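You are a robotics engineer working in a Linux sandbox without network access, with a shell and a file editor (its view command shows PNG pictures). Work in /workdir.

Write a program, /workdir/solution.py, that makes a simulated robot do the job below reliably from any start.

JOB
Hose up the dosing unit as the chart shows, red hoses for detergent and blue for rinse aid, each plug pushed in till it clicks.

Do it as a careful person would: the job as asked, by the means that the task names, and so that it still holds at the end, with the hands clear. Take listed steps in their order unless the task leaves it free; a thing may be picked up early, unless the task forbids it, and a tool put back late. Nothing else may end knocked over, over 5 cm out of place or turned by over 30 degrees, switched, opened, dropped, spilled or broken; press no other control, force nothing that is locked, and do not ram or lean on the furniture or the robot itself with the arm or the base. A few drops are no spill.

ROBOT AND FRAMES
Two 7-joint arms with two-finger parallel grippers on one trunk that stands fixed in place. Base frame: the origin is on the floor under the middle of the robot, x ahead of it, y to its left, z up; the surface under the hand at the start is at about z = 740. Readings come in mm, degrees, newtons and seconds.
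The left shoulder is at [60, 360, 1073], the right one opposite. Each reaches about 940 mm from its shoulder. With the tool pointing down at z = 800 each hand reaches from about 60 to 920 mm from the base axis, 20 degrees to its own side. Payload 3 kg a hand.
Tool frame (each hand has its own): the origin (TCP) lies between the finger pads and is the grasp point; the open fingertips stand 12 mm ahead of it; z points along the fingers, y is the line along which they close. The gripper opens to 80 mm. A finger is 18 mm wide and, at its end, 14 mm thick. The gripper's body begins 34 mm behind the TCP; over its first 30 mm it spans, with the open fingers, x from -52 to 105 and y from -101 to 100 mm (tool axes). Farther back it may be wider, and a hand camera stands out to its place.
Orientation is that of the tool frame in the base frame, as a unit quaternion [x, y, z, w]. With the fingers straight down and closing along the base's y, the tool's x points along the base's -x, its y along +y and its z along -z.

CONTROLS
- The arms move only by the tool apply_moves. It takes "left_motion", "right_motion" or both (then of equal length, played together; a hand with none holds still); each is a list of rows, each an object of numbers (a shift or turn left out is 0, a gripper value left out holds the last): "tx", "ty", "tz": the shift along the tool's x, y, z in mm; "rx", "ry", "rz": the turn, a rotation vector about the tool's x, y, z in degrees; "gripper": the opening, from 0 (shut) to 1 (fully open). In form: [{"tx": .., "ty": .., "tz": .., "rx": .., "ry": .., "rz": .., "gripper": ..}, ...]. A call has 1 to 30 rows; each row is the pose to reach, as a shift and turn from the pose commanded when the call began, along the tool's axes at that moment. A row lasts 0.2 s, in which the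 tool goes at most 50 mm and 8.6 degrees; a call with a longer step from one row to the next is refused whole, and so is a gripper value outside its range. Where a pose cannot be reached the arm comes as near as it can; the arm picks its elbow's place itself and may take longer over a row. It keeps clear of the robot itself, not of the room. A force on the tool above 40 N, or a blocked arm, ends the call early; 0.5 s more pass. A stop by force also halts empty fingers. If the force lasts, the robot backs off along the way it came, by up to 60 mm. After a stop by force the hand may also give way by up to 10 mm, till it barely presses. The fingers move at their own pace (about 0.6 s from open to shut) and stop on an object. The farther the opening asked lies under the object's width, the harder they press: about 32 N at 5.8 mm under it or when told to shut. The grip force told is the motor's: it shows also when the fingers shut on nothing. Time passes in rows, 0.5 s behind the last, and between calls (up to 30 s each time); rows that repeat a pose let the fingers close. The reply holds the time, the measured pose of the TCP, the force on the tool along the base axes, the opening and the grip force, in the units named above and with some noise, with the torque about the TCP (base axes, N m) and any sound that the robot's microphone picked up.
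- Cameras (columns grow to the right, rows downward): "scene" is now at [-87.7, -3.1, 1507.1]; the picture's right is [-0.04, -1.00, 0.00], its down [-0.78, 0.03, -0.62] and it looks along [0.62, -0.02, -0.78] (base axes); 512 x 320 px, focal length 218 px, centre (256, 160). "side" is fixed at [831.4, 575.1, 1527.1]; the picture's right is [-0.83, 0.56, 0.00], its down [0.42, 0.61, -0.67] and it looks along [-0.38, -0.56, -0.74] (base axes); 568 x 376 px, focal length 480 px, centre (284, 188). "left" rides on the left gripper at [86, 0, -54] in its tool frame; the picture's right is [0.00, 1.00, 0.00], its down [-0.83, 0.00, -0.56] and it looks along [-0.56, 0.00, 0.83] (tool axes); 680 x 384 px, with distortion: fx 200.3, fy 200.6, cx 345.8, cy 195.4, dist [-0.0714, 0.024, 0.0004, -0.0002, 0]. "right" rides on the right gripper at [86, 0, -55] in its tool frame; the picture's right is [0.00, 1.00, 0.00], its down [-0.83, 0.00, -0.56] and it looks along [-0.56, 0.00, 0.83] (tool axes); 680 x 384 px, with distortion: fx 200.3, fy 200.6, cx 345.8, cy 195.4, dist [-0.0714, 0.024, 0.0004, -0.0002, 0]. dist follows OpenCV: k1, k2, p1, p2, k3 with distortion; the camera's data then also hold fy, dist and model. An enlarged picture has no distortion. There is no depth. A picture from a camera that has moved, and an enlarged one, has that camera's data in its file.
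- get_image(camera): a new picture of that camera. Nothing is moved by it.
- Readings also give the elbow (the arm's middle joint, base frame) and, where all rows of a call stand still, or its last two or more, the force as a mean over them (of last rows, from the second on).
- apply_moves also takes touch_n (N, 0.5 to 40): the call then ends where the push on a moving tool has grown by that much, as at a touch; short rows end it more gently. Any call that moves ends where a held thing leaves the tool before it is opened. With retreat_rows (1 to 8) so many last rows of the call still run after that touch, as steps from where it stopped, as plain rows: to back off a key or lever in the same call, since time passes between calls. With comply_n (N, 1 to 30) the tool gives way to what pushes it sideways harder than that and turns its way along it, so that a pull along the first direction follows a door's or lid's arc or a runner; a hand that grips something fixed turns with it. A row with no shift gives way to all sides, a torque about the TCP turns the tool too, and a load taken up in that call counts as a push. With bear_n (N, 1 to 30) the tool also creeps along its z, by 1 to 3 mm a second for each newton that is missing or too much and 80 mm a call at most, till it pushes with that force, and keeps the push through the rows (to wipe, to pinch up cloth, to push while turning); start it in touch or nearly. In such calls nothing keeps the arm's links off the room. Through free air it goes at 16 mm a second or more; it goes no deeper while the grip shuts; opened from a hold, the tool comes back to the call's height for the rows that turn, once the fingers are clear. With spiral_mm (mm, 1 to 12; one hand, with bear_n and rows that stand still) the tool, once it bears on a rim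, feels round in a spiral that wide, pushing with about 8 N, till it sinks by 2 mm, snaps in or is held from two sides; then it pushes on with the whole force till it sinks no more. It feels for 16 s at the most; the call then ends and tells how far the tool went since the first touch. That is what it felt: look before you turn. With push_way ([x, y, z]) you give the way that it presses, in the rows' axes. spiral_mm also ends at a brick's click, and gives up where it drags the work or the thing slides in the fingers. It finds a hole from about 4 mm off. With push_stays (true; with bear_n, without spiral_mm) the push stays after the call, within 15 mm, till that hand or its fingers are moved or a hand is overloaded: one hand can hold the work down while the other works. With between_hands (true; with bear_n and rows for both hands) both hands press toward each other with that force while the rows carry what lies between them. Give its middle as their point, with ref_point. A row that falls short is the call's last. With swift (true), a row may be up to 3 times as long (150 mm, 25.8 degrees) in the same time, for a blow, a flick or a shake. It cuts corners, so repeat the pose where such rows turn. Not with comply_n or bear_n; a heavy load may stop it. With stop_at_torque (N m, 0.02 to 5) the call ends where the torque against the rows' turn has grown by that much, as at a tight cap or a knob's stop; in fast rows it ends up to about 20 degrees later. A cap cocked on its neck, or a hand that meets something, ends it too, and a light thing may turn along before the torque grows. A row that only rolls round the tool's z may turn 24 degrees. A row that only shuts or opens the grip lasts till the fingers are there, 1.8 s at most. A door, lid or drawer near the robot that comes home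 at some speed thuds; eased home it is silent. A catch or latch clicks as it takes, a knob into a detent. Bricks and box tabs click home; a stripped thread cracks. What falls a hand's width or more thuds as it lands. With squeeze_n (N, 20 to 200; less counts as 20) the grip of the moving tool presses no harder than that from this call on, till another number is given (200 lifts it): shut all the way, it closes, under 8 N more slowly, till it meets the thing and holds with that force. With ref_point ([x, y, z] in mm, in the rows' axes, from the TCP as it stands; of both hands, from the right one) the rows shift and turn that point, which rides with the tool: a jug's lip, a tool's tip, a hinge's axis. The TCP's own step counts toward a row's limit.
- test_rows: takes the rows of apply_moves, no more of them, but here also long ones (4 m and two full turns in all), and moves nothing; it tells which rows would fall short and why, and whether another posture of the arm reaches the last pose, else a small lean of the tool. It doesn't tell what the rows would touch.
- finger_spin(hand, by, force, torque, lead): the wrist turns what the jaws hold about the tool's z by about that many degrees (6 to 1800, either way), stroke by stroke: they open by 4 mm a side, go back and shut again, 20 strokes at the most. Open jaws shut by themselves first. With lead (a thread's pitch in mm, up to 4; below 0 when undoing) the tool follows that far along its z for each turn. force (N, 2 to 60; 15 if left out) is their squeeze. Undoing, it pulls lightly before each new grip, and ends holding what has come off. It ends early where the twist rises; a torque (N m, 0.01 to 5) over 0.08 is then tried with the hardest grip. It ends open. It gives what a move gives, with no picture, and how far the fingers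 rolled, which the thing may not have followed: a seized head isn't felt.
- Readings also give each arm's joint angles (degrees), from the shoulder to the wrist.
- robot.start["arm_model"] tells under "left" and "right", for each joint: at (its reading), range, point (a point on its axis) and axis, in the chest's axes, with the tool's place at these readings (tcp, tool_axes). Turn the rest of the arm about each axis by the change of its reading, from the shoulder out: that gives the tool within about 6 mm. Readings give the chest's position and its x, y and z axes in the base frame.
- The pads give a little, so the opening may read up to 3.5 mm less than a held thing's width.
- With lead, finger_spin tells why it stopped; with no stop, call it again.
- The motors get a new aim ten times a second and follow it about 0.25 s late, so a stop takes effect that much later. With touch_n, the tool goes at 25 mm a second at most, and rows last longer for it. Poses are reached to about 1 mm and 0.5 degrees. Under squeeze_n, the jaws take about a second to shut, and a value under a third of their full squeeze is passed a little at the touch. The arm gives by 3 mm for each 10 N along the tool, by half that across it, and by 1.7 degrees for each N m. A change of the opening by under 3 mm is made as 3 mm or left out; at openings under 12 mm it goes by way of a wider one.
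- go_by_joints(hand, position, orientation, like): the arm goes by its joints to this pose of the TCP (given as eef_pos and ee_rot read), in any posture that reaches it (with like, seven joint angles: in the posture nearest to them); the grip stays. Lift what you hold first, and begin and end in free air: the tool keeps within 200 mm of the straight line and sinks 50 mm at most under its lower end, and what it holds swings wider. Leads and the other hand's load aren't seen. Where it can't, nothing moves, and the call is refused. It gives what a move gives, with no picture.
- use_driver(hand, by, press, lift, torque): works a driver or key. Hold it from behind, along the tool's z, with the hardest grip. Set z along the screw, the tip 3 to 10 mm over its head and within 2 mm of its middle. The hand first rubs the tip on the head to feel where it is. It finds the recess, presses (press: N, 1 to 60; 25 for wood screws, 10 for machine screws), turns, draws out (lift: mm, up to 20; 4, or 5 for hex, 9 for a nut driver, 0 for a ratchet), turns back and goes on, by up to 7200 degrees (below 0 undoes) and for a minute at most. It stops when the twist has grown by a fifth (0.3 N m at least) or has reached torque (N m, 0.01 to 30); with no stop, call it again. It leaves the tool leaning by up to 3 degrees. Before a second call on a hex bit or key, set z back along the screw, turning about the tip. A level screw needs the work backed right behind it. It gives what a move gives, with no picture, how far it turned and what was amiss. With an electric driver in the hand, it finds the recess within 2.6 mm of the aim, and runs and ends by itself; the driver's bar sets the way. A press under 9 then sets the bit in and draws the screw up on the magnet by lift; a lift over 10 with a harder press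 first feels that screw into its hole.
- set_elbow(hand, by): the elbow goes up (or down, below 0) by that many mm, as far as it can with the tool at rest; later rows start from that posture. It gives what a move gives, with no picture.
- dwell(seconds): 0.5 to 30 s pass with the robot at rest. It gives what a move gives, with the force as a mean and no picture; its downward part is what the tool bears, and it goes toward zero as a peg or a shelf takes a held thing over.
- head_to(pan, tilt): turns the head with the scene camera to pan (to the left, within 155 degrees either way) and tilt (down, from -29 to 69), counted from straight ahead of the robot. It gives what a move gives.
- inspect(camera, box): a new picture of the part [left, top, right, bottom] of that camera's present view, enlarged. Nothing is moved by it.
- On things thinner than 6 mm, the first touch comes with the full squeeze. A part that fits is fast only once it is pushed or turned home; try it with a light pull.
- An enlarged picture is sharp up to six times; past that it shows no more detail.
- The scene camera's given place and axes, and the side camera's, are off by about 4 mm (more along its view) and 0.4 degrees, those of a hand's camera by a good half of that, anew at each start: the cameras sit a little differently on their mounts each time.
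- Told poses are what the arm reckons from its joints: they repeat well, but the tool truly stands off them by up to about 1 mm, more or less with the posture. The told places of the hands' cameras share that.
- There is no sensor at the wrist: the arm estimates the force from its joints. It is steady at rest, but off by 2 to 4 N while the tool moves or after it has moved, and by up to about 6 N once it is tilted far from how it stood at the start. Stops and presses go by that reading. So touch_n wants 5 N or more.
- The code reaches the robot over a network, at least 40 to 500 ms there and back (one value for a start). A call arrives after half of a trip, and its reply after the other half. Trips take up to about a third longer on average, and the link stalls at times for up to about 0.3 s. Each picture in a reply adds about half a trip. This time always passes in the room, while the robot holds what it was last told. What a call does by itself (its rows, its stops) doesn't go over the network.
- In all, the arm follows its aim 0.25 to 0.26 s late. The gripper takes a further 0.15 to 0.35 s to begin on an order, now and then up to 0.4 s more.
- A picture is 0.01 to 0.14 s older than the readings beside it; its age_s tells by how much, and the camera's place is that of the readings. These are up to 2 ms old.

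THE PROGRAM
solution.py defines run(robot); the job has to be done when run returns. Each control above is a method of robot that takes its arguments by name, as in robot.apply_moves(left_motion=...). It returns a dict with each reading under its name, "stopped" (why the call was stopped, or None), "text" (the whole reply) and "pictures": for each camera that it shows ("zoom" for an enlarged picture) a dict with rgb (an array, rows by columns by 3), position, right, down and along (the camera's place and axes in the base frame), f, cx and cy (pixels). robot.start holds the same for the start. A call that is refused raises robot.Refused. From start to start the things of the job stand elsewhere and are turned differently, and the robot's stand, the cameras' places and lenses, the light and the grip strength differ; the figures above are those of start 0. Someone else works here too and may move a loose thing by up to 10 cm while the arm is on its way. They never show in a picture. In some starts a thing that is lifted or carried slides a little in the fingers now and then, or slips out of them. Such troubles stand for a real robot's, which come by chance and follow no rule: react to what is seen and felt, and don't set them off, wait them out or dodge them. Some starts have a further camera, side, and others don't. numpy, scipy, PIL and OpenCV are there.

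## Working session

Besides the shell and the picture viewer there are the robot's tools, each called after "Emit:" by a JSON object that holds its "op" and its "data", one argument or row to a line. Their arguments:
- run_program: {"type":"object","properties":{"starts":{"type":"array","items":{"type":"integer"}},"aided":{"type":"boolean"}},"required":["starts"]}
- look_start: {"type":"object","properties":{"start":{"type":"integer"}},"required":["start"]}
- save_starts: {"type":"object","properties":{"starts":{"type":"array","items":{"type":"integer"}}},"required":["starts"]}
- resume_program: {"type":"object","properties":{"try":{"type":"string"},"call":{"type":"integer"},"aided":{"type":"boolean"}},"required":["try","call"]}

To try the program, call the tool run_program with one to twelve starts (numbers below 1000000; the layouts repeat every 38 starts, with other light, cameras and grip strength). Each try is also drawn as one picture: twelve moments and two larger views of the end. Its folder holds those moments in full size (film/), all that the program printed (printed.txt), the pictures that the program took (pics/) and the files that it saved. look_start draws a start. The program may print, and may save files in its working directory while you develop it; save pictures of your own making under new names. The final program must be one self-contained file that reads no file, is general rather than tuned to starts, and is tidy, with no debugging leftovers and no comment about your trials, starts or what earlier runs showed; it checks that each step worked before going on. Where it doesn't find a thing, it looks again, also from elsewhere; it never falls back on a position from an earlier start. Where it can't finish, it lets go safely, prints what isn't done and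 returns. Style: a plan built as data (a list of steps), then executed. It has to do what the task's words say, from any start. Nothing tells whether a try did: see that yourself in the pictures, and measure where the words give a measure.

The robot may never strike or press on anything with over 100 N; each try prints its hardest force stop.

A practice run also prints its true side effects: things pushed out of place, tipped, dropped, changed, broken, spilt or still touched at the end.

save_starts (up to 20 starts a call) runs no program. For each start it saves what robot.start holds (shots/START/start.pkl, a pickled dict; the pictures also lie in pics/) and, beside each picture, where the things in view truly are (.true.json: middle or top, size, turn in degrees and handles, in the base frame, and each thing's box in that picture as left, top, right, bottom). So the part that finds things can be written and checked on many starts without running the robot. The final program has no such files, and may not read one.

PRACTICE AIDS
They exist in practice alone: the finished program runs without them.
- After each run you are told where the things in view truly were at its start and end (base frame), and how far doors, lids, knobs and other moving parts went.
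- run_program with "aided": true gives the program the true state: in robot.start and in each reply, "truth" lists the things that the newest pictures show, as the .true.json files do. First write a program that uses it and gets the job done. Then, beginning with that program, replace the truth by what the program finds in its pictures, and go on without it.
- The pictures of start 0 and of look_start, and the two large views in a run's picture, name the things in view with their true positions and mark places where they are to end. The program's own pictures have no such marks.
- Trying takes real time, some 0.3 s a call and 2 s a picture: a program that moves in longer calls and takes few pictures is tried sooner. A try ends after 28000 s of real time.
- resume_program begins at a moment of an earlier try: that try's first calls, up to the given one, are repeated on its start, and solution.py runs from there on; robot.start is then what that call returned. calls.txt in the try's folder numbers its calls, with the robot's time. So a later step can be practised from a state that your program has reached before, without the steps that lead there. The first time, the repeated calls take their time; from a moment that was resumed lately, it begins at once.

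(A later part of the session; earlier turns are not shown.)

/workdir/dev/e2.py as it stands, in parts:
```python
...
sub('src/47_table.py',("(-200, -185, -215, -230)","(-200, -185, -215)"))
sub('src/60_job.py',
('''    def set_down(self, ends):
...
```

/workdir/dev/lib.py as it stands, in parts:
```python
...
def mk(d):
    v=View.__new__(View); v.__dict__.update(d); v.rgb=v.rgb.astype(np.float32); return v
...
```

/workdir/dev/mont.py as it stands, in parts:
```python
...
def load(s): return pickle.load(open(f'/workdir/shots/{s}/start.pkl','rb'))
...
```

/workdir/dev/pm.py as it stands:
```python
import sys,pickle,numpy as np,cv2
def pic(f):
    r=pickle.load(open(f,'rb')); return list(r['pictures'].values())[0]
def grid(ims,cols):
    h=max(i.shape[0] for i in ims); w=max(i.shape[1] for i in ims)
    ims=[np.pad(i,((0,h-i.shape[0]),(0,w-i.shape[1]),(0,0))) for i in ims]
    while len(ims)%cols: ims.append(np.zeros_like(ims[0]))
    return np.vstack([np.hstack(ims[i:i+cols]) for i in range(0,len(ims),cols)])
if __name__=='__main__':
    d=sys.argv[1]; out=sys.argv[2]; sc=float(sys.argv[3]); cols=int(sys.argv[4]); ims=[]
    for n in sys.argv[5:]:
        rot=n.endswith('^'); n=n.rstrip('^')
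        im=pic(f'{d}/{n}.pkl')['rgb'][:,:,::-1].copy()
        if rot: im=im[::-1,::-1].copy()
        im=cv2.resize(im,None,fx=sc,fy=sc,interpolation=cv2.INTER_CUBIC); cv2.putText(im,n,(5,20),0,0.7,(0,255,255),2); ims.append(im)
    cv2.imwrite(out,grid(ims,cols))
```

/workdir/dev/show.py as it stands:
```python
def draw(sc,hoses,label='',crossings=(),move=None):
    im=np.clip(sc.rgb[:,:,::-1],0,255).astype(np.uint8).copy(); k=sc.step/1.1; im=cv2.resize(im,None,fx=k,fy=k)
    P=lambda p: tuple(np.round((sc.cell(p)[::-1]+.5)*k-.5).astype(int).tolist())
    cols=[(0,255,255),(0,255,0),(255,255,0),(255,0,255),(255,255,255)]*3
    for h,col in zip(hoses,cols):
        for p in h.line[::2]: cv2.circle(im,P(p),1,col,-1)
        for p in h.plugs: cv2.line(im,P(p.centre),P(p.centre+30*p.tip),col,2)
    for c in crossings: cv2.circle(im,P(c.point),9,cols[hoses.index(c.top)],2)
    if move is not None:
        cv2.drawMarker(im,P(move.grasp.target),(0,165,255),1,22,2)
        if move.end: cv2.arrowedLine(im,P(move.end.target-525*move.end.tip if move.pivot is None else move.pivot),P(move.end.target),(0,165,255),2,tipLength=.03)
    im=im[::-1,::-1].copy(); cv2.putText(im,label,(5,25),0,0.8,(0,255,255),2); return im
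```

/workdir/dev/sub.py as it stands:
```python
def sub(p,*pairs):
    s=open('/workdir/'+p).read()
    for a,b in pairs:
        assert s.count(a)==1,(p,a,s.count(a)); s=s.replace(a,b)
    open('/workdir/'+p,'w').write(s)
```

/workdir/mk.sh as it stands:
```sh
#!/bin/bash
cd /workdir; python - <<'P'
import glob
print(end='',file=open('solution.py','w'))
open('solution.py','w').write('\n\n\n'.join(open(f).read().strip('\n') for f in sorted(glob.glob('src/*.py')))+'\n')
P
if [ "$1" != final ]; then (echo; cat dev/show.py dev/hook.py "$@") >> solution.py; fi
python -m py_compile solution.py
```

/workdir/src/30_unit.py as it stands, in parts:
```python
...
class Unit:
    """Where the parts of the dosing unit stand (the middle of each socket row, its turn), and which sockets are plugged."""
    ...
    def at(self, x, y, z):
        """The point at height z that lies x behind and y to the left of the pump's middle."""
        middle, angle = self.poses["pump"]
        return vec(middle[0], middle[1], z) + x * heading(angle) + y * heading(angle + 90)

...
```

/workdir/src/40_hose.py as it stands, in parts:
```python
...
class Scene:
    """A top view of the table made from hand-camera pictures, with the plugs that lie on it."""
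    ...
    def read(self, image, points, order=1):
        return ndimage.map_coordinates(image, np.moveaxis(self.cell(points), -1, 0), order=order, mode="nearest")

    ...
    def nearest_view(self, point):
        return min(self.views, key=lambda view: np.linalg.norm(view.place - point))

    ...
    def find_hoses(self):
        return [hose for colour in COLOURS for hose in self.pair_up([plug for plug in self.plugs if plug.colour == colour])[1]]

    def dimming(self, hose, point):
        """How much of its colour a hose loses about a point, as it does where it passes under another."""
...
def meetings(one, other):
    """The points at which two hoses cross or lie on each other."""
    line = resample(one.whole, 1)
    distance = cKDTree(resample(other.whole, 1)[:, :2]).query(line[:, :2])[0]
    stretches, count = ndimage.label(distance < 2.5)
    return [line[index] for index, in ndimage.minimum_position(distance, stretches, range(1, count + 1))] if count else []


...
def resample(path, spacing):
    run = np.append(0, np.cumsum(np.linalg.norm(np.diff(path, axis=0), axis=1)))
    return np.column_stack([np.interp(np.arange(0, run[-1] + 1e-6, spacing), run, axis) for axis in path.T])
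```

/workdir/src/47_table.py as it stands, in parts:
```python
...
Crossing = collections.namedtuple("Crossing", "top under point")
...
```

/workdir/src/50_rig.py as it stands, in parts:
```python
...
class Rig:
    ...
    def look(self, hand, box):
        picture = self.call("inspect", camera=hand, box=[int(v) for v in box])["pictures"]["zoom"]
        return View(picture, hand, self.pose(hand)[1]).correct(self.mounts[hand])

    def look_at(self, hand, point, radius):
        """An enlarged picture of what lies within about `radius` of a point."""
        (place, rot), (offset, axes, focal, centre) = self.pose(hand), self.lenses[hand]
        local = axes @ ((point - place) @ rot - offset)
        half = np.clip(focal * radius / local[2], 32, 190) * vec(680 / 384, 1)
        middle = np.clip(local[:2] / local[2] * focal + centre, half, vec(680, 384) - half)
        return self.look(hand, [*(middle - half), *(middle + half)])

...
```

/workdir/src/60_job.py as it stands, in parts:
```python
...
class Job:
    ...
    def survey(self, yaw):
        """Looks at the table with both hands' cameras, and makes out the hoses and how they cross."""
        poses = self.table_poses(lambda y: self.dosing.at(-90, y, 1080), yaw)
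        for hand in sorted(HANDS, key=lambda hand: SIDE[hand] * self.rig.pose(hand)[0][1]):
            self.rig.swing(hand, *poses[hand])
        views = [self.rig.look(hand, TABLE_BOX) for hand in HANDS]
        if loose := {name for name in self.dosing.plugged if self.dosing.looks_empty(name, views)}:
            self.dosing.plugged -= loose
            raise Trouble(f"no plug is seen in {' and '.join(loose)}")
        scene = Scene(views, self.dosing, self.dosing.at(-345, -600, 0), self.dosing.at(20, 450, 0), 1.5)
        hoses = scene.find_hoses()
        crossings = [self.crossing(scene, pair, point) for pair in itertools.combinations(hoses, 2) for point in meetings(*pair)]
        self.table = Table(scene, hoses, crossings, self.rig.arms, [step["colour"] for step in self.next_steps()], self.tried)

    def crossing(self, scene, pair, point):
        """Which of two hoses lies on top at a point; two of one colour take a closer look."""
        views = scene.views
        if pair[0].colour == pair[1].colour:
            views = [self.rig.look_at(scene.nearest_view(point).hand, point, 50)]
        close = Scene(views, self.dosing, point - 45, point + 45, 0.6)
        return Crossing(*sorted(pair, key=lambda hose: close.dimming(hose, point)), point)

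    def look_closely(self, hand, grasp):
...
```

```bash
cd /workdir && cat src/47_table.py src/45_grasp.py && cat dev/v6.py dev/z1.py dev/x1.py
```

```text
SPAN = HOSE_LENGTH + 45
# Where each hand may lay its end of a hose that it lets down from hanging, to the left of the pump.
LANE_ENDS = {"left": (340, 360, 320), "right": (-290, -260, -320, -350)}

Crossing = collections.namedtuple("Crossing", "top under point")
Move = collections.namedtuple("Move", "cost hose hand grasp end pivot")


def crowding(plug, hoses):
    """How much these hoses are in the way of the fingers at a plug, from 0 to 1."""
    offset = np.vstack([hose.whole for hose in hoses] + [plug.centre + 99 * X]) - plug.centre
    distance = np.hypot(np.maximum(abs(offset @ plug.tip + BEHIND) - 17, 0), offset @ plug.across).min()
    return np.clip((42 - distance) / 12, 0, 1) + max(0, 70 - distance) / 400


def encloses(outline, point):
    return cv2.pointPolygonTest(outline[:, :2].astype(np.float32), point[:2].tolist(), False) > 0


def burdens(hose, crossings):
    """How many crossings may hold a hose down; between two of one colour, what seems on top may not be."""
    return sum(under is hose or (top is hose and under.colour == hose.colour) for top, under, _ in crossings)


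def is_straight(hose):
    """Whether a hose lies stretched across the table, so that there is room for a hand at each end."""
    if len(hose.plugs) < 2:
        return False
    left, right = sorted(hose.plugs, key=lambda plug: -plug.centre[1])
    return left.centre[1] - right.centre[1] > 480 and min(left.tip[1], -right.tip[1]) > 0.75


class Table:
    """The loose hoses and how they cross, and the moves that would bring one of them closer to being mounted."""

    def __init__(self, scene, hoses, crossings, arms, wanted, tried):
        self.scene, self.hoses, self.crossings, self.arms = scene, hoses, crossings, arms
        self.wanted, self.tried = wanted, tried
        self.at, self.roomy = scene.dosing.at, {}

    def tries(self, point):
        """How often a hand has gone for this place since the last hose was taken up for mounting."""
        return sum(np.linalg.norm(point - earlier) < 20 for earlier in self.tried)

    def stretch(self, hand, grasp):
        """How far the wrist stays from the shoulder at a grasp and just above it; the arm cannot fold much."""
        return np.linalg.norm(self.arms[hand].wrist(grasp.place + 25 * Z, grasp.rot))

    def has_room(self, plug):
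        """Whether the unit and the arm allow the mounting grasp on a plug."""
        if plug not in self.roomy:
            grasp = mounting_grasp(plug)
            self.roomy[plug] = (self.stretch("left" if plug.tip[1] > 0 else "right", grasp) > 280 and self.tries(plug.centre) < 2
                                and grasp.fits(self.scene, self.scene.fixed))
        return self.roomy[plug]

    def is_ready(self, hose):
        return (is_straight(hose) and not burdens(hose, self.crossings)
                and all(self.has_room(plug) and mounting_grasp(plug).fits(self.scene, self.scene.relief(plug)) for plug in hose.plugs))

    def disorder(self, hoses, crossings):
        """What stands between these hoses and their mounting; the best hose of a wanted colour counts most."""
        faults = []
        for hose in hoses:
            others = [other for other in hoses if other is not hose]
            faults.append(2 * burdens(hose, crossings) + 3 * (2 - len(hose.plugs)) + (not is_straight(hose))
                          + sum(crowding(plug, others) + (not self.has_room(plug)) for plug in hose.plugs))
        return min([fault for fault, hose in zip(faults, hoses) if hose.colour in self.wanted], default=0) + 0.3 * sum(faults)

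    def outcome(self, hose, plug, line, spot, pivot, far=None):
        """The disorder once a hose runs straight from `spot` to line[pivot], or with no pivot to `far`."""
        anchor = far if pivot is None else line[pivot]
        way = unit((spot - anchor) * (1, 1, 0))
        angle = math.degrees(math.atan2(way[1], way[0]))
        plugs = [Plug(hose.colour, spot[0], spot[1], angle)]
        plugs += [Plug(hose.colour, far[0], far[1], angle + 180)] if pivot is None else [p for p in hose.plugs if p is not plug]
        laid = Hose(plugs, anchor[None] if pivot is None else line[pivot:])
        crossings, lifted = [], []
        for top, under, point in self.crossings:
            if top is hose and (pivot is None or np.linalg.norm(line - point, axis=1).argmin() <= pivot):
                lifted.append(under)
            else:
                crossings.append(Crossing(laid if top is hose else top, laid if under is hose else under, point))
        others, nose, nearness = [other for other in self.hoses if other is not hose], spot + NOSE_END * way, 0
        for other in others:
            points = cuts(anchor, nose, other.whole)
            if pivot is not None and not points:
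                # Each crossing that is lifted off takes a change of sides: over the other hose, or round its end.
                swept = np.vstack([plug.centre + NOSE_END * plug.tip, line[:pivot + 1], nose])
                changes = len(cuts(swept[0], nose, other.whole)) + sum(encloses(swept, end) for end in other.whole[[0, -1]])
                points = [anchor] * ((changes + lifted.count(other)) % 2)
            crossings += [Crossing(laid, other, point) for point in points]
            along, across = (other.whole - anchor) @ way, (other.whole - anchor) @ np.cross(Z, way)
            nearness += ((along > 0) & (along < (nose - anchor) @ way) & (abs(across) < 18)).sum() / 100
        return self.disorder(others + [laid], crossings) + nearness

    def shifts(self, hose, plug, line):
        """Places to which an end can be swung, as (disorder, spot, pivot); it lifts as far as nothing lies on it."""
        free = min([len(line) - 6] + [np.linalg.norm(line - point, axis=1).argmin() for _, under, point in self.crossings if under is hose]) - 3
        for pivot in {min(free, most) for most in (60, 40, 25) if free >= 10}:
            length = STRIDE * pivot
            for x in range(-275, -124, 15):
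                ahead = self.at(x, 0, 0)[0] - line[pivot, 0]
                if abs(ahead) < 0.65 * length:
                    spot = line[pivot] + vec(ahead, math.copysign(math.sqrt(length ** 2 - ahead ** 2), line[0, 1] - line[pivot, 1]), 0)
                    if np.linalg.norm(spot - line[0]) > 20 and -430 < (spot - self.at(0, 0, 0))[1] < 400:
                        yield self.outcome(hose, plug, line, spot, pivot) + max(0, -240 - x) / 150, spot, line[pivot]

    def lanes(self, hand, hose):
        """Lanes along which a hand can let a hanging hose down, as (disorder, spot, far end)."""
        for y, near, far in itertools.product(LANE_ENDS[hand], range(-250, -169, 20), (-200, -185, -215)):
            spot, tail = self.at(near, y, HOSE_Z), self.at(far, y - SIDE[hand] * SPAN, HOSE_Z)
            bias = abs(near + 195) / 400 + abs(far + 200) / 150 + abs(y - LANE_ENDS[hand][0]) / 1000
            yield self.outcome(hose, None, None, spot, None, tail) + bias, spot, tail

    def placing(self, hand, grasp, spot, anchor, relief):
        """The grasp as it is once its end of the hose lies at `spot`; None where the hand cannot put it so."""
        way = unit((spot - anchor) * (1, 1, 0))
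        end = grasp.moved(spot - grasp.beyond * way, way)
        return end if end.fits(self.scene, np.where(relief < TABLE + 7, TABLE, relief)) and self.stretch(hand, end) > 310 else None

    def rakes(self, hose, relief):
        """The ways to draw a hose away from the unit, as (cost, hand, rake); only the farther arm can fold enough for it."""
        line = hose.line
        for i, lean, yaw in itertools.product(range(4, len(line) - 4, 2), (15, 25, 29), (0, 15, -15)):
            rake = Rake(hose.colour, line[i], unit(line[i - 2] - line[i + 2]), lean, yaw)
            behind, left, _ = rake.target - self.at(0, 0, 0)
            if abs(rake.tip[1]) > 0.8 and behind > -130 and abs(left) < 300 and rake.fits(self.scene, relief):
                cost = abs(min(i, len(line) - i) - 7) / 50 + (lean + abs(yaw)) / 250 + (left > 0) / 5 + max(0, abs(left) - 265) / 100
                yield cost, "right" if left > 0 else "left", rake

    def moves(self):
        """For each end that can be taken its best swing and its best lane, and the ways to rake each hose."""
        now = self.disorder(self.hoses, self.crossings)
        for hose in self.hoses:
            relief, covered = self.scene.relief(hose), any(crossing.under is hose for crossing in self.crossings)
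            for plug, line in hose.ends():
                hand = "left" if 1.5 * line[0, 1] - 0.5 * line[len(line) // 2, 1] > self.at(0, 0, 0)[1] else "right"
                grasps = list(itertools.islice((way for way in carrying_grasps(plug, line)
                                                if self.stretch(hand, way[1]) > 305 and way[1].fits(self.scene, relief)), 6))
                for hanging in (False, True)[:bool(grasps) * (1 if covered else 2)]:
                    places = sorted(self.lanes(hand, hose) if hanging else self.shifts(hose, plug, line), key=lambda place: place[0])[:25]
                    risk = hanging * (0.5 + 2 * burdens(hose, self.crossings))
                    choices = [(value + cost + risk + 0.7 * (value > now - 0.25), grasp, spot, anchor)
                               for value, spot, anchor in places for cost, grasp in grasps
                               if np.linalg.norm(anchor - grasp.target) > 60 and (grasp.facing > 0 or not hanging)]
                    for cost, grasp, spot, anchor in sorted(choices, key=lambda choice: choice[0]):
                        if end := self.placing(hand, grasp, spot, anchor, relief):
                            yield Move(cost, hose, hand, grasp, end, None if hanging else anchor)
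                            break
            for cost, hand, rake in self.rakes(hose, relief):
                yield Move(now + 0.3 + cost, hose, hand, rake, None, None)
# The mounting grasp: the fingers lean along the plug, so that the hand stays in front of the unit when the nose
# points down. The TCP lies behind the plug's middle and above its axis.
SLANT, BEHIND, ABOVE = 43, 10, 8
PLUG_WIDTH, HOSE_WIDTH = 17, 6


@functools.cache
def box_points(low, high, spacing):
    points = np.stack(np.meshgrid(*[np.linspace(a, b, math.ceil((b - a) / spacing) + 1) for a, b in zip(low, high)]), -1).reshape(-1, 3)
    return points[((points == low) | (points == high)).any(1)]


@functools.cache
def hand_points(opening):
    """Points on the fingers, knuckles, palm, camera and wrist, in tool axes."""
    half = opening / 2
    return np.vstack([box_points((-9, -half - 14, -10), (9, half + 14, 12), 2), box_points((-11, -half - 35, -37), (11, half + 35, -22), 6)]
                     + [box_points(*box, 9) for box in (((-20, -95, -46), (20, 95, -37)), ((-25, -101, -104), (25, 101, -46)),
                                                        ((-52, -14, -82), (-28, 14, -41)), ((72, -14, -82), (108, 14, -45)),
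                                                        ((-55, -55, -210), (55, 55, -104)))])


class Touchdown:
    """A pose of a hand on the table, at a hose or plug of some colour and width that lies at `target`.

    The fingers are `looking` wide for the close look and `opening` wide to come down; they may stop `leeway` too high.
    """

    def fits(self, scene, relief):
        """Whether the hand can come down without touching anything else."""
        points = hand_points(self.opening) @ self.rot.T + self.place
        return (points[:, 2] > scene.read(relief, points, order=0)).all()


class Grasp(Touchdown):
    """A way to take a plug or a hose; `tip` points to the hose's end, and its plug lies `beyond` the target."""

    leeway, looking = 2, 80

    def __init__(self, colour, target, tip, width, slant=0, roll=0, facing=1, behind=0, rise=0, beyond=0):
        self.colour, self.width, self.beyond, self.style = colour, width, beyond, (slant, roll, facing, behind, rise, beyond)
        self.target, self.tip, self.opening, self.facing = target, tip, width + 12, facing
        self.rot = turn(tip, roll) @ grip_frame(facing * tip, Z, facing * slant)
        lowest = 12 * self.rot[2, 2] - 9 * abs(self.rot[2, 0]) - (self.opening / 2 + 14) * abs(self.rot[2, 1])
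        height = TABLE + rise + (1.5 if width == PLUG_WIDTH else 0.7) - lowest
        self.place = target - behind * tip + (height - target[2]) * (turn(tip, roll) @ Z) / math.cos(math.radians(roll))

    def moved(self, target, tip):
        return Grasp(self.colour, vec(target[0], target[1], self.target[2]), tip, self.width, *self.style)


class Rake(Touchdown):
    """A way to set the shut fingers down behind a hose that lies too close to the unit to be taken."""

    width, opening, leeway, looking = HOSE_WIDTH, 0, 6, 0

    def __init__(self, colour, target, tip, lean, yaw):
        self.colour, self.target, self.tip, self.style = colour, target, tip, (lean, yaw)
        self.rot = turn(Z, yaw) @ turn(Y, -lean) @ DOWN
        self.place = vec(target[0] + 4 + 14 * abs(self.rot[0, 1]), target[1], TABLE + 1) - self.rot @ vec(9, 0, 12)

    def moved(self, target, tip):
        return Rake(self.colour, np.minimum(target, self.target + (2, np.inf, 0)), tip, *self.style)


def mounting_grasp(plug):
    return Grasp(plug.colour, plug.centre, plug.tip, PLUG_WIDTH, SLANT, behind=BEHIND)


def carrying_grasps(plug, line):
    """The ways to take a hose at or near one of its plugs, as (cost, grasp), the surest first."""
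    ways = []
    for slant, roll, facing, rise in itertools.product((0, 20, -20, 40), (0, 12, -12), (1, -1), (0, 6)):
        grasp = Grasp(plug.colour, plug.centre, plug.tip, PLUG_WIDTH, slant, roll, facing, rise=rise)
        if grasp.place[2] < PLUG_Z + 15:
            ways.append((abs(slant) / 400 + abs(roll) / 80 + (facing < 0) / 3 + rise / 30, grasp))
    for i, slant, facing in itertools.product(range(6, min(len(line) - 2, 33)), (0, 20, -20), (1, -1)):
        grasp = Grasp(plug.colour, line[i], unit(line[i - 2] - line[i + 2]), HOSE_WIDTH, slant, 0, facing, beyond=STRIDE * i)
        ways.append((0.5 + max(0, i - 8) + i / 50 + abs(slant) / 400 + (facing < 0) / 3, grasp))
    return sorted(ways, key=lambda way: way[0])
exec(open('dev/lib.py').read()); exec(open('dev/show.py').read())
st=pickle.load(open('shots/0/start.pkl','rb')); SH={h:Arm(st,h) for h in HANDS}; ims=[]
for f in sys.argv[1:]:
    vs,po,pl=pickle.load(open('runs/%s.pkl'%f,'rb'))
    vs=[mk(v) for v in vs]; u=Unit(po); u.plugged=pl; sc=Scene(vs,u,u.at(-345,-600,0),u.at(20,450,0),1.5); H=sc.find_hoses(); t=time.time(); C=[]; info=[]
    for a,b in itertools.combinations(H,2):
        for p in meetings(a,b):
            g=Scene(vs,u,p-45,p+45,0.6); da,db=g.dimming(a,p),g.dimming(b,p); C.append(Crossing(*((a,b) if da<db else (b,a)),p)); info.append('%.2f/%.2f'%(da,db))
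    W=[s['colour'] for s in PLAN if any(n not in pl for _,n,_ in s['ends']) and pl.issuperset(s['waits_for'])]
    T=Table(sc,H,C,SH,W,[]); M=sorted(T.moves(),key=lambda m:m.cost)
    print(f,len(H),W,[int(T.is_ready(h)) for h in H],info,'now %.1f'%T.disorder(H,C),['%.1f%s'%(m.cost,'R' if m.end is None else 'H' if m.pivot is None else 'S') for m in M[:5]],M and (M[0].hand,getattr(M[0].grasp,'style','')))
    ims.append(cv2.resize(draw(sc,H,f,C,M[0] if M else None),None,fx=.66,fy=.66,interpolation=cv2.INTER_AREA))
cv2.imwrite('view/a.png',grid(ims,3))
exec(open('dev/lib.py').read())
f=sys.argv[1]; y0,y1=float(sys.argv[2]),float(sys.argv[3])
vs,po,pl=pickle.load(open('runs/%s.pkl'%f,'rb')); vs=[mk(v) for v in vs]; u=Unit(po); u.plugged=pl
sc=Scene(vs,u,u.at(-345,-600,0),u.at(20,450,0),1.5); H=sc.find_hoses()
g=Scene(vs,u,u.at(-200,y0,0),u.at(-40,y1,0),(y1-y0)/1800); a=bgr(g.rgb*1.4); b=a.copy()
for h,c in zip(H,[(0,255,255),(0,255,0),(255,255,0),(255,0,255),(255,255,255),(0,128,255)]):
    for p in h.line: q=g.cell(p); cv2.circle(b,(int(a.shape[1]-1-q[1]),int(a.shape[0]-1-q[0])),3,c,-1 if h is H[0] else 1)
cv2.imwrite('view/a.png',np.vstack([a,b]))
_cg=Job.check_grip
def _cg2(s,hand,name):
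    try: g=_cg(s,hand,name)
    except Trouble:
        _save('shift'+hand,s.rig.call('inspect',camera=hand,box=GRIP_BOX)['pictures']['zoom']['rgb']); LOG('   grip bad',_mg[0]); raise
    LOG('   grip',hand,g); return g
Job.check_grip=_cg2
_mg=[0]; _m=measure_grip
def measure_grip(*a): _mg[0]=_m(*a); return _mg[0]
_r=Job.recover
def _rec(s): _side(s,"trouble"); return _r(s)
Job.recover=_rec
_lc=Job.look_closely
def _lc2(s,hand,grasp):
    try: return _lc(s,hand,grasp)
    except Trouble:
        v=s.rig.look_at(hand,grasp.target,60); _save('close',v.rgb); pickle.dump((dict(v.__dict__),s.dosing.poses,grasp.target,grasp.tip,grasp.colour),open('c%02d.pkl'%_n[0],'wb')); raise
Job.look_closely=_lc2
_oh=Job.overhangs
def _oh2(s,hand,colour):
    la=s.rig.look_at; keep=[]
    s.rig.look_at=lambda *a:(keep.append(la(*a)),keep[0])[1]
    try: r=_oh(s,hand,colour)
    finally: del s.rig.look_at
    v=keep[0]; im=v.rgb.copy()
    for x in (EDGE-15,EDGE+3): cv2.polylines(im,[v.pixel(np.array([s.dosing.at(x,y,HOSE_Z) for y in(-450,400)])).astype(np.int32)],False,(0,255,0))
    _save('edge%d'%r,im); LOG('   overhangs',r)
    if r: _ev.append('o')
    return r
Job.overhangs=_oh2
```

```bash
cd /workdir && ./mk.sh dev/x1.py && cat dev/lib.py | head -30 && cat > dev/v7.py <<'E'
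exec(open('dev/lib.py').read())
import glob, multiprocessing as mp
def one(f):
    vs,po,pl=pickle.load(open(f,'rb'))
    vs=[mk(v) for v in vs]; u=Unit(po); u.plugged=pl; sc=Scene(vs,u,u.at(-345,-600,0),u.at(20,450,0),1.5); H=sc.find_hoses(); out=[]
    for a,b in itertools.combinations(H,2):
        if a.colour==b.colour: continue
        line=resample(a.whole,1); d=cKDTree(resample(b.whole,1)[:,:2]).query(line[:,:2])[0]
        st,n=ndimage.label(d<2.5)
        for k,p in enumerate(meetings(a,b)):
            g=Scene(vs,u,p-45,p+45,0.6); da,db=g.dimming(a,p),g.dimming(b,p)
            out.append((f,min(da,db),max(da,db),int((st==k+1).sum()),(p-u.at(0,0,0))[:2].round().tolist()))
    return out
fs=sorted(glob.glob('runs/02[13]_*/s*.pkl'))
print(len(fs))
with mp.Pool(8) as P: R=sum(P.map(one,fs),[])
pickle.dump(R,open('dev/v7.pkl','wb'))
A=np.array([r[1:4] for r in R]); print(len(A))
print(np.histogram(A[:,0],np.arange(0,1.05,.1))[0]); print(np.histogram(A[:,1],np.arange(0,1.25,.1))[0]); print(np.histogram(A[:,2],np.arange(0,130,10))[0])
for r in R:
    if r[1]>0.45 or r[2]-r[1]<0.25 or r[3]>40: print(r[0],'%.2f %.2f'%r[1:3],r[3:])
E
nproc; timeout 570 python dev/v7.py
```

```text
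import sys,pickle,glob,time; sys.path.insert(0,'/workdir/dev')
for f in sorted(glob.glob('/workdir/src/*.py')): exec(compile(open(f).read(),f,'exec'))
from pm import grid
np.set_printoptions(precision=1,suppress=True,linewidth=200)
def mk(d):
    v=View.__new__(View); v.__dict__.update(d); v.rgb=v.rgb.astype(np.float32); return v
def bgr(v): return np.clip(v[::-1,::-1,::-1],0,255).astype(np.uint8).copy()
2
233
121
[94 13  4  1  0  3  0  0  0  0]
[0 0 0 0 0 0 0 0 0 0 0 0]
[60 42  2  5  4  8  0  0  0  0  0  0]
runs/021_start64/s06.pkl 0.01 92.01 (48, [-187.0, -91.0])
runs/023_start106/s01.pkl 0.58 2.25 (5, [-107.0, -123.0])
runs/023_start106/s01.pkl 0.05 102.87 (52, [-95.0, 182.0])
runs/023_start106/s04.pkl 0.58 2.30 (5, [-108.0, -124.0])
runs/023_start106/s04.pkl 0.09 97.95 (54, [-94.0, 181.0])
runs/023_start106/s05.pkl 0.52 2.23 (5, [-107.0, -123.0])
runs/023_start106/s05.pkl 0.05 93.06 (55, [-95.0, 186.0])
runs/023_start76/s01.pkl 1.70 2.16 (36, [-129.0, -18.0])
runs/023_start76/s02.pkl 1.30 2.26 (43, [-129.0, -14.0])
runs/023_start76/s03.pkl 1.23 2.21 (13, [-129.0, -13.0])
runs/023_start76/s04.pkl 1.43 2.37 (48, [-146.0, -17.0])
runs/023_start76/s05.pkl 0.02 69.38 (57, [-166.0, -56.0])
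runs/023_start76/s06.pkl 0.06 79.98 (50, [-146.0, -121.0])
runs/023_start76/s08.pkl 0.14 3.41 (47, [-150.0, -85.0])
runs/023_start76/s09.pkl 0.08 75.11 (51, [-134.0, -171.0])
runs/023_start76/s17.pkl 0.03 105.18 (52, [-210.0, 16.0])
runs/023_start76/s18.pkl 0.23 106.20 (59, [-218.0, -15.0])
```

```bash
cd /workdir && python - <<'E'
exec(open('dev/sub.py').read())
sub('src/40_hose.py',
('''    """The points at which two hoses cross or lie on each other."""
''','''    """The points at which two hoses cross or lie on each other, each with the length that they share."""
'''),
('''    return [line[index] for index, in ndimage.minimum_position(distance, stretches, range(1, count + 1))] if count else []
''','''    shared = [np.flatnonzero(stretches == label + 1) for label in range(count)]
    return [(line[indices[distance[indices].argmin()]], len(indices)) for indices in shared]
'''))
sub('src/47_table.py',
('"top under point")','"top under point sure")'),
('''    """How many crossings may hold a hose down; between two of one colour, what seems on top may not be."""
    return sum(under is hose or (top is hose and under.colour == hose.colour) for top, under, _ in crossings)
''','''    """How many crossings may hold a hose down; what seems to lie on top may not, unless that is sure."""
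    return sum(under is hose or (top is hose and not sure) for top, under, _, sure in crossings)
'''),
('for top, under, point in self.crossings:','for top, under, point, sure in self.crossings:'),
('laid if under is hose else under, point))','laid if under is hose else under, point, sure))'),
('Crossing(laid, other, point) for point in points','Crossing(laid, other, point, other.colour != hose.colour) for point in points'),
('for _, under, point in self.crossings if under is hose]','for _, under, point, _ in self.crossings if under is hose]'))
sub('src/60_job.py',
('self.crossing(scene, pair, point) for pair in itertools.combinations(hoses, 2) for point in meetings(*pair)]','self.crossing(scene, pair, *meeting) for pair in itertools.combinations(hoses, 2) for meeting in meetings(*pair)]'),
('''    def crossing(self, scene, pair, point):
        """Which of two hoses lies on top at a point; two of one colour take a closer look."""
        views = scene.views
        if pair[0].colour == pair[1].colour:
            views = [self.rig.look_at(scene.nearest_view(point).hand, point, 50)]
        close = Scene(views, self.dosing, point - 45, point + 45, 0.6)
        return Crossing(*sorted(pair, key=lambda hose: close.dimming(hose, point)), point)
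''','''    def crossing(self, scene, pair, point, shared):
        """Which of two hoses lies on top at a point; two of one colour take a closer look, and it stays in doubt."""
        alike = pair[0].colour == pair[1].colour
        views = [self.rig.look_at(scene.nearest_view(point).hand, point, 50)] if alike else scene.views
        close = Scene(views, self.dosing, point - 45, point + 45, 0.6)
        top, under = sorted(pair, key=lambda hose: close.dimming(hose, point))
        return Crossing(top, under, point, not alike and shared < 35 and close.dimming(top, point) < 0.45)
'''))
sub('dev/v6.py',('for p in meetings(a,b):','for p,n in meetings(a,b):'),("C.append(Crossing(*((a,b) if da<db else (b,a)),p))","C.append(Crossing(*((a,b) if da<db else (b,a)),p,a.colour!=b.colour and n<35 and min(da,db)<.45))"))
E
grep -n "point\|top" dev/show.py dev/hook.py | head -20; ./mk.sh dev/x1.py && python dev/v6.py 023_start76/s01 023_start76/s05 023_start76/s09 023_start76/s17 023_start76/s18 021_start64/s06 023_start106/s01 023_start106/s04 023_start106/s05
```

```text
dev/show.py:8:    for c in crossings: cv2.circle(im,P(c.point),9,cols[hoses.index(c.top)],2)
dev/hook.py:5:np.set_printoptions(precision=1,suppress=True,linewidth=200)
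dev/hook.py:18:    LOG('  #%d %.0fs'%(_calls[0],r['time']),control[:5],*['%s %s q%s g%.1f F%s'%(h[0],s.pose(h)[0],s.joints(h).astype(int),s.gap(h),vec(*r[h+'_force']).astype(int)) for h in hs],[x for x in k if x in('touch_n','bear_n')] or '',(r['stopped'] or '')[:110],*[l for l in r['text'].split('\n') if 'heard' in l or 'since' in l or 'short' in l])
dev/hook.py:37:    T=s.table; sc=T.scene; H=T.hoses; _n[0]+=1; s._k=_n[0]; cv2.imwrite('d%02d_top.jpg'%_n[0],draw(sc,H,'',T.crossings))
dev/hook.py:41:    T=s.table; cv2.imwrite('d%02d_top.jpg'%s._k,draw(T.scene,T.hoses,'R' if m.end is None else 'H' if m.pivot is None else 'S',T.crossings,m)); _ev.append('R' if m.end is None else 'H' if m.pivot is None else 'S')
023_start76/s01 4 ['red', 'blue'] [0, 0, 1, 0] ['0.00/2.22', '2.16/1.70', '2.03/0.01'] now 4.1 ['3.4S', '4.6S', '4.6R', '4.6R', '4.6R'] ('right', (0, 0, 1, 0, 0, 0))
023_start76/s05 2 ['blue', 'red'] [0, 0] ['2.19/0.02', '0.02/69.38', '0.02/2.17'] now 8.4 ['7.5S', '9.0R', '9.0R', '9.0R', '9.0R'] ('right', (0, 0, 1, 0, 0, 0))
023_start76/s09 2 ['blue', 'red'] [0, 0] ['0.02/2.28', '1.90/0.09', '0.07/2.20', '75.11/0.08'] now 10.4 ['8.5S', '11.0R', '11.0R', '11.0R', '11.0R'] ('right', (-20, 0, 1, 0, 0, 0))
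023_start76/s17 2 ['blue', 'red'] [0, 0] ['0.05/2.29', '105.18/0.03'] now 5.6 ['3.7S', '6.1S'] ('left', (20, 0, 1, 0, 0, 0))
023_start76/s18 2 ['blue', 'red'] [0, 0] ['0.02/2.05', '106.20/0.23'] now 5.3 ['2.6S', '6.0S', '6.0S', '6.3S'] ('left', (0, 0, 1, 0, 0, 0))
021_start64/s06 3 ['blue', 'blue'] [0, 0, 0] ['92.01/0.01'] now 3.8 ['1.3S', '1.5S', '4.0H', '4.0H', '4.3R'] ('left', (0, 0, 1, 0, 0, 0))
023_start106/s01 4 ['red', 'blue'] [1, 0, 0, 0] ['2.06/0.06', '2.25/0.58', '0.05/102.87', '0.08/2.20', '2.26/0.16', '0.58/0.05', '0.13/0.19'] now 10.1 ['10.6R', '10.6R', '10.6R', '10.6R', '10.7R'] ('left', (15, 0))
023_start106/s04 4 ['red', 'blue'] [1, 0, 0, 0] ['2.30/0.58', '2.10/0.04', '2.30/0.13', '0.08/2.16', '0.09/97.95', '0.57/0.07', '0.15/0.24'] now 10.1 ['10.6R', '10.6R', '10.6R', '10.6R', '10.7R'] ('left', (25, 0))
023_start106/s05 3 ['blue', 'blue'] [0, 0, 0] ['2.04/0.05', '2.23/0.52', '0.05/93.06', '0.16/2.20', '2.21/0.10', '0.11/0.18', '0.52/0.04'] now 18.2 ['18.7R', '18.8R', '18.8R', '18.8R', '18.8R'] ('left', (15, 0))
```

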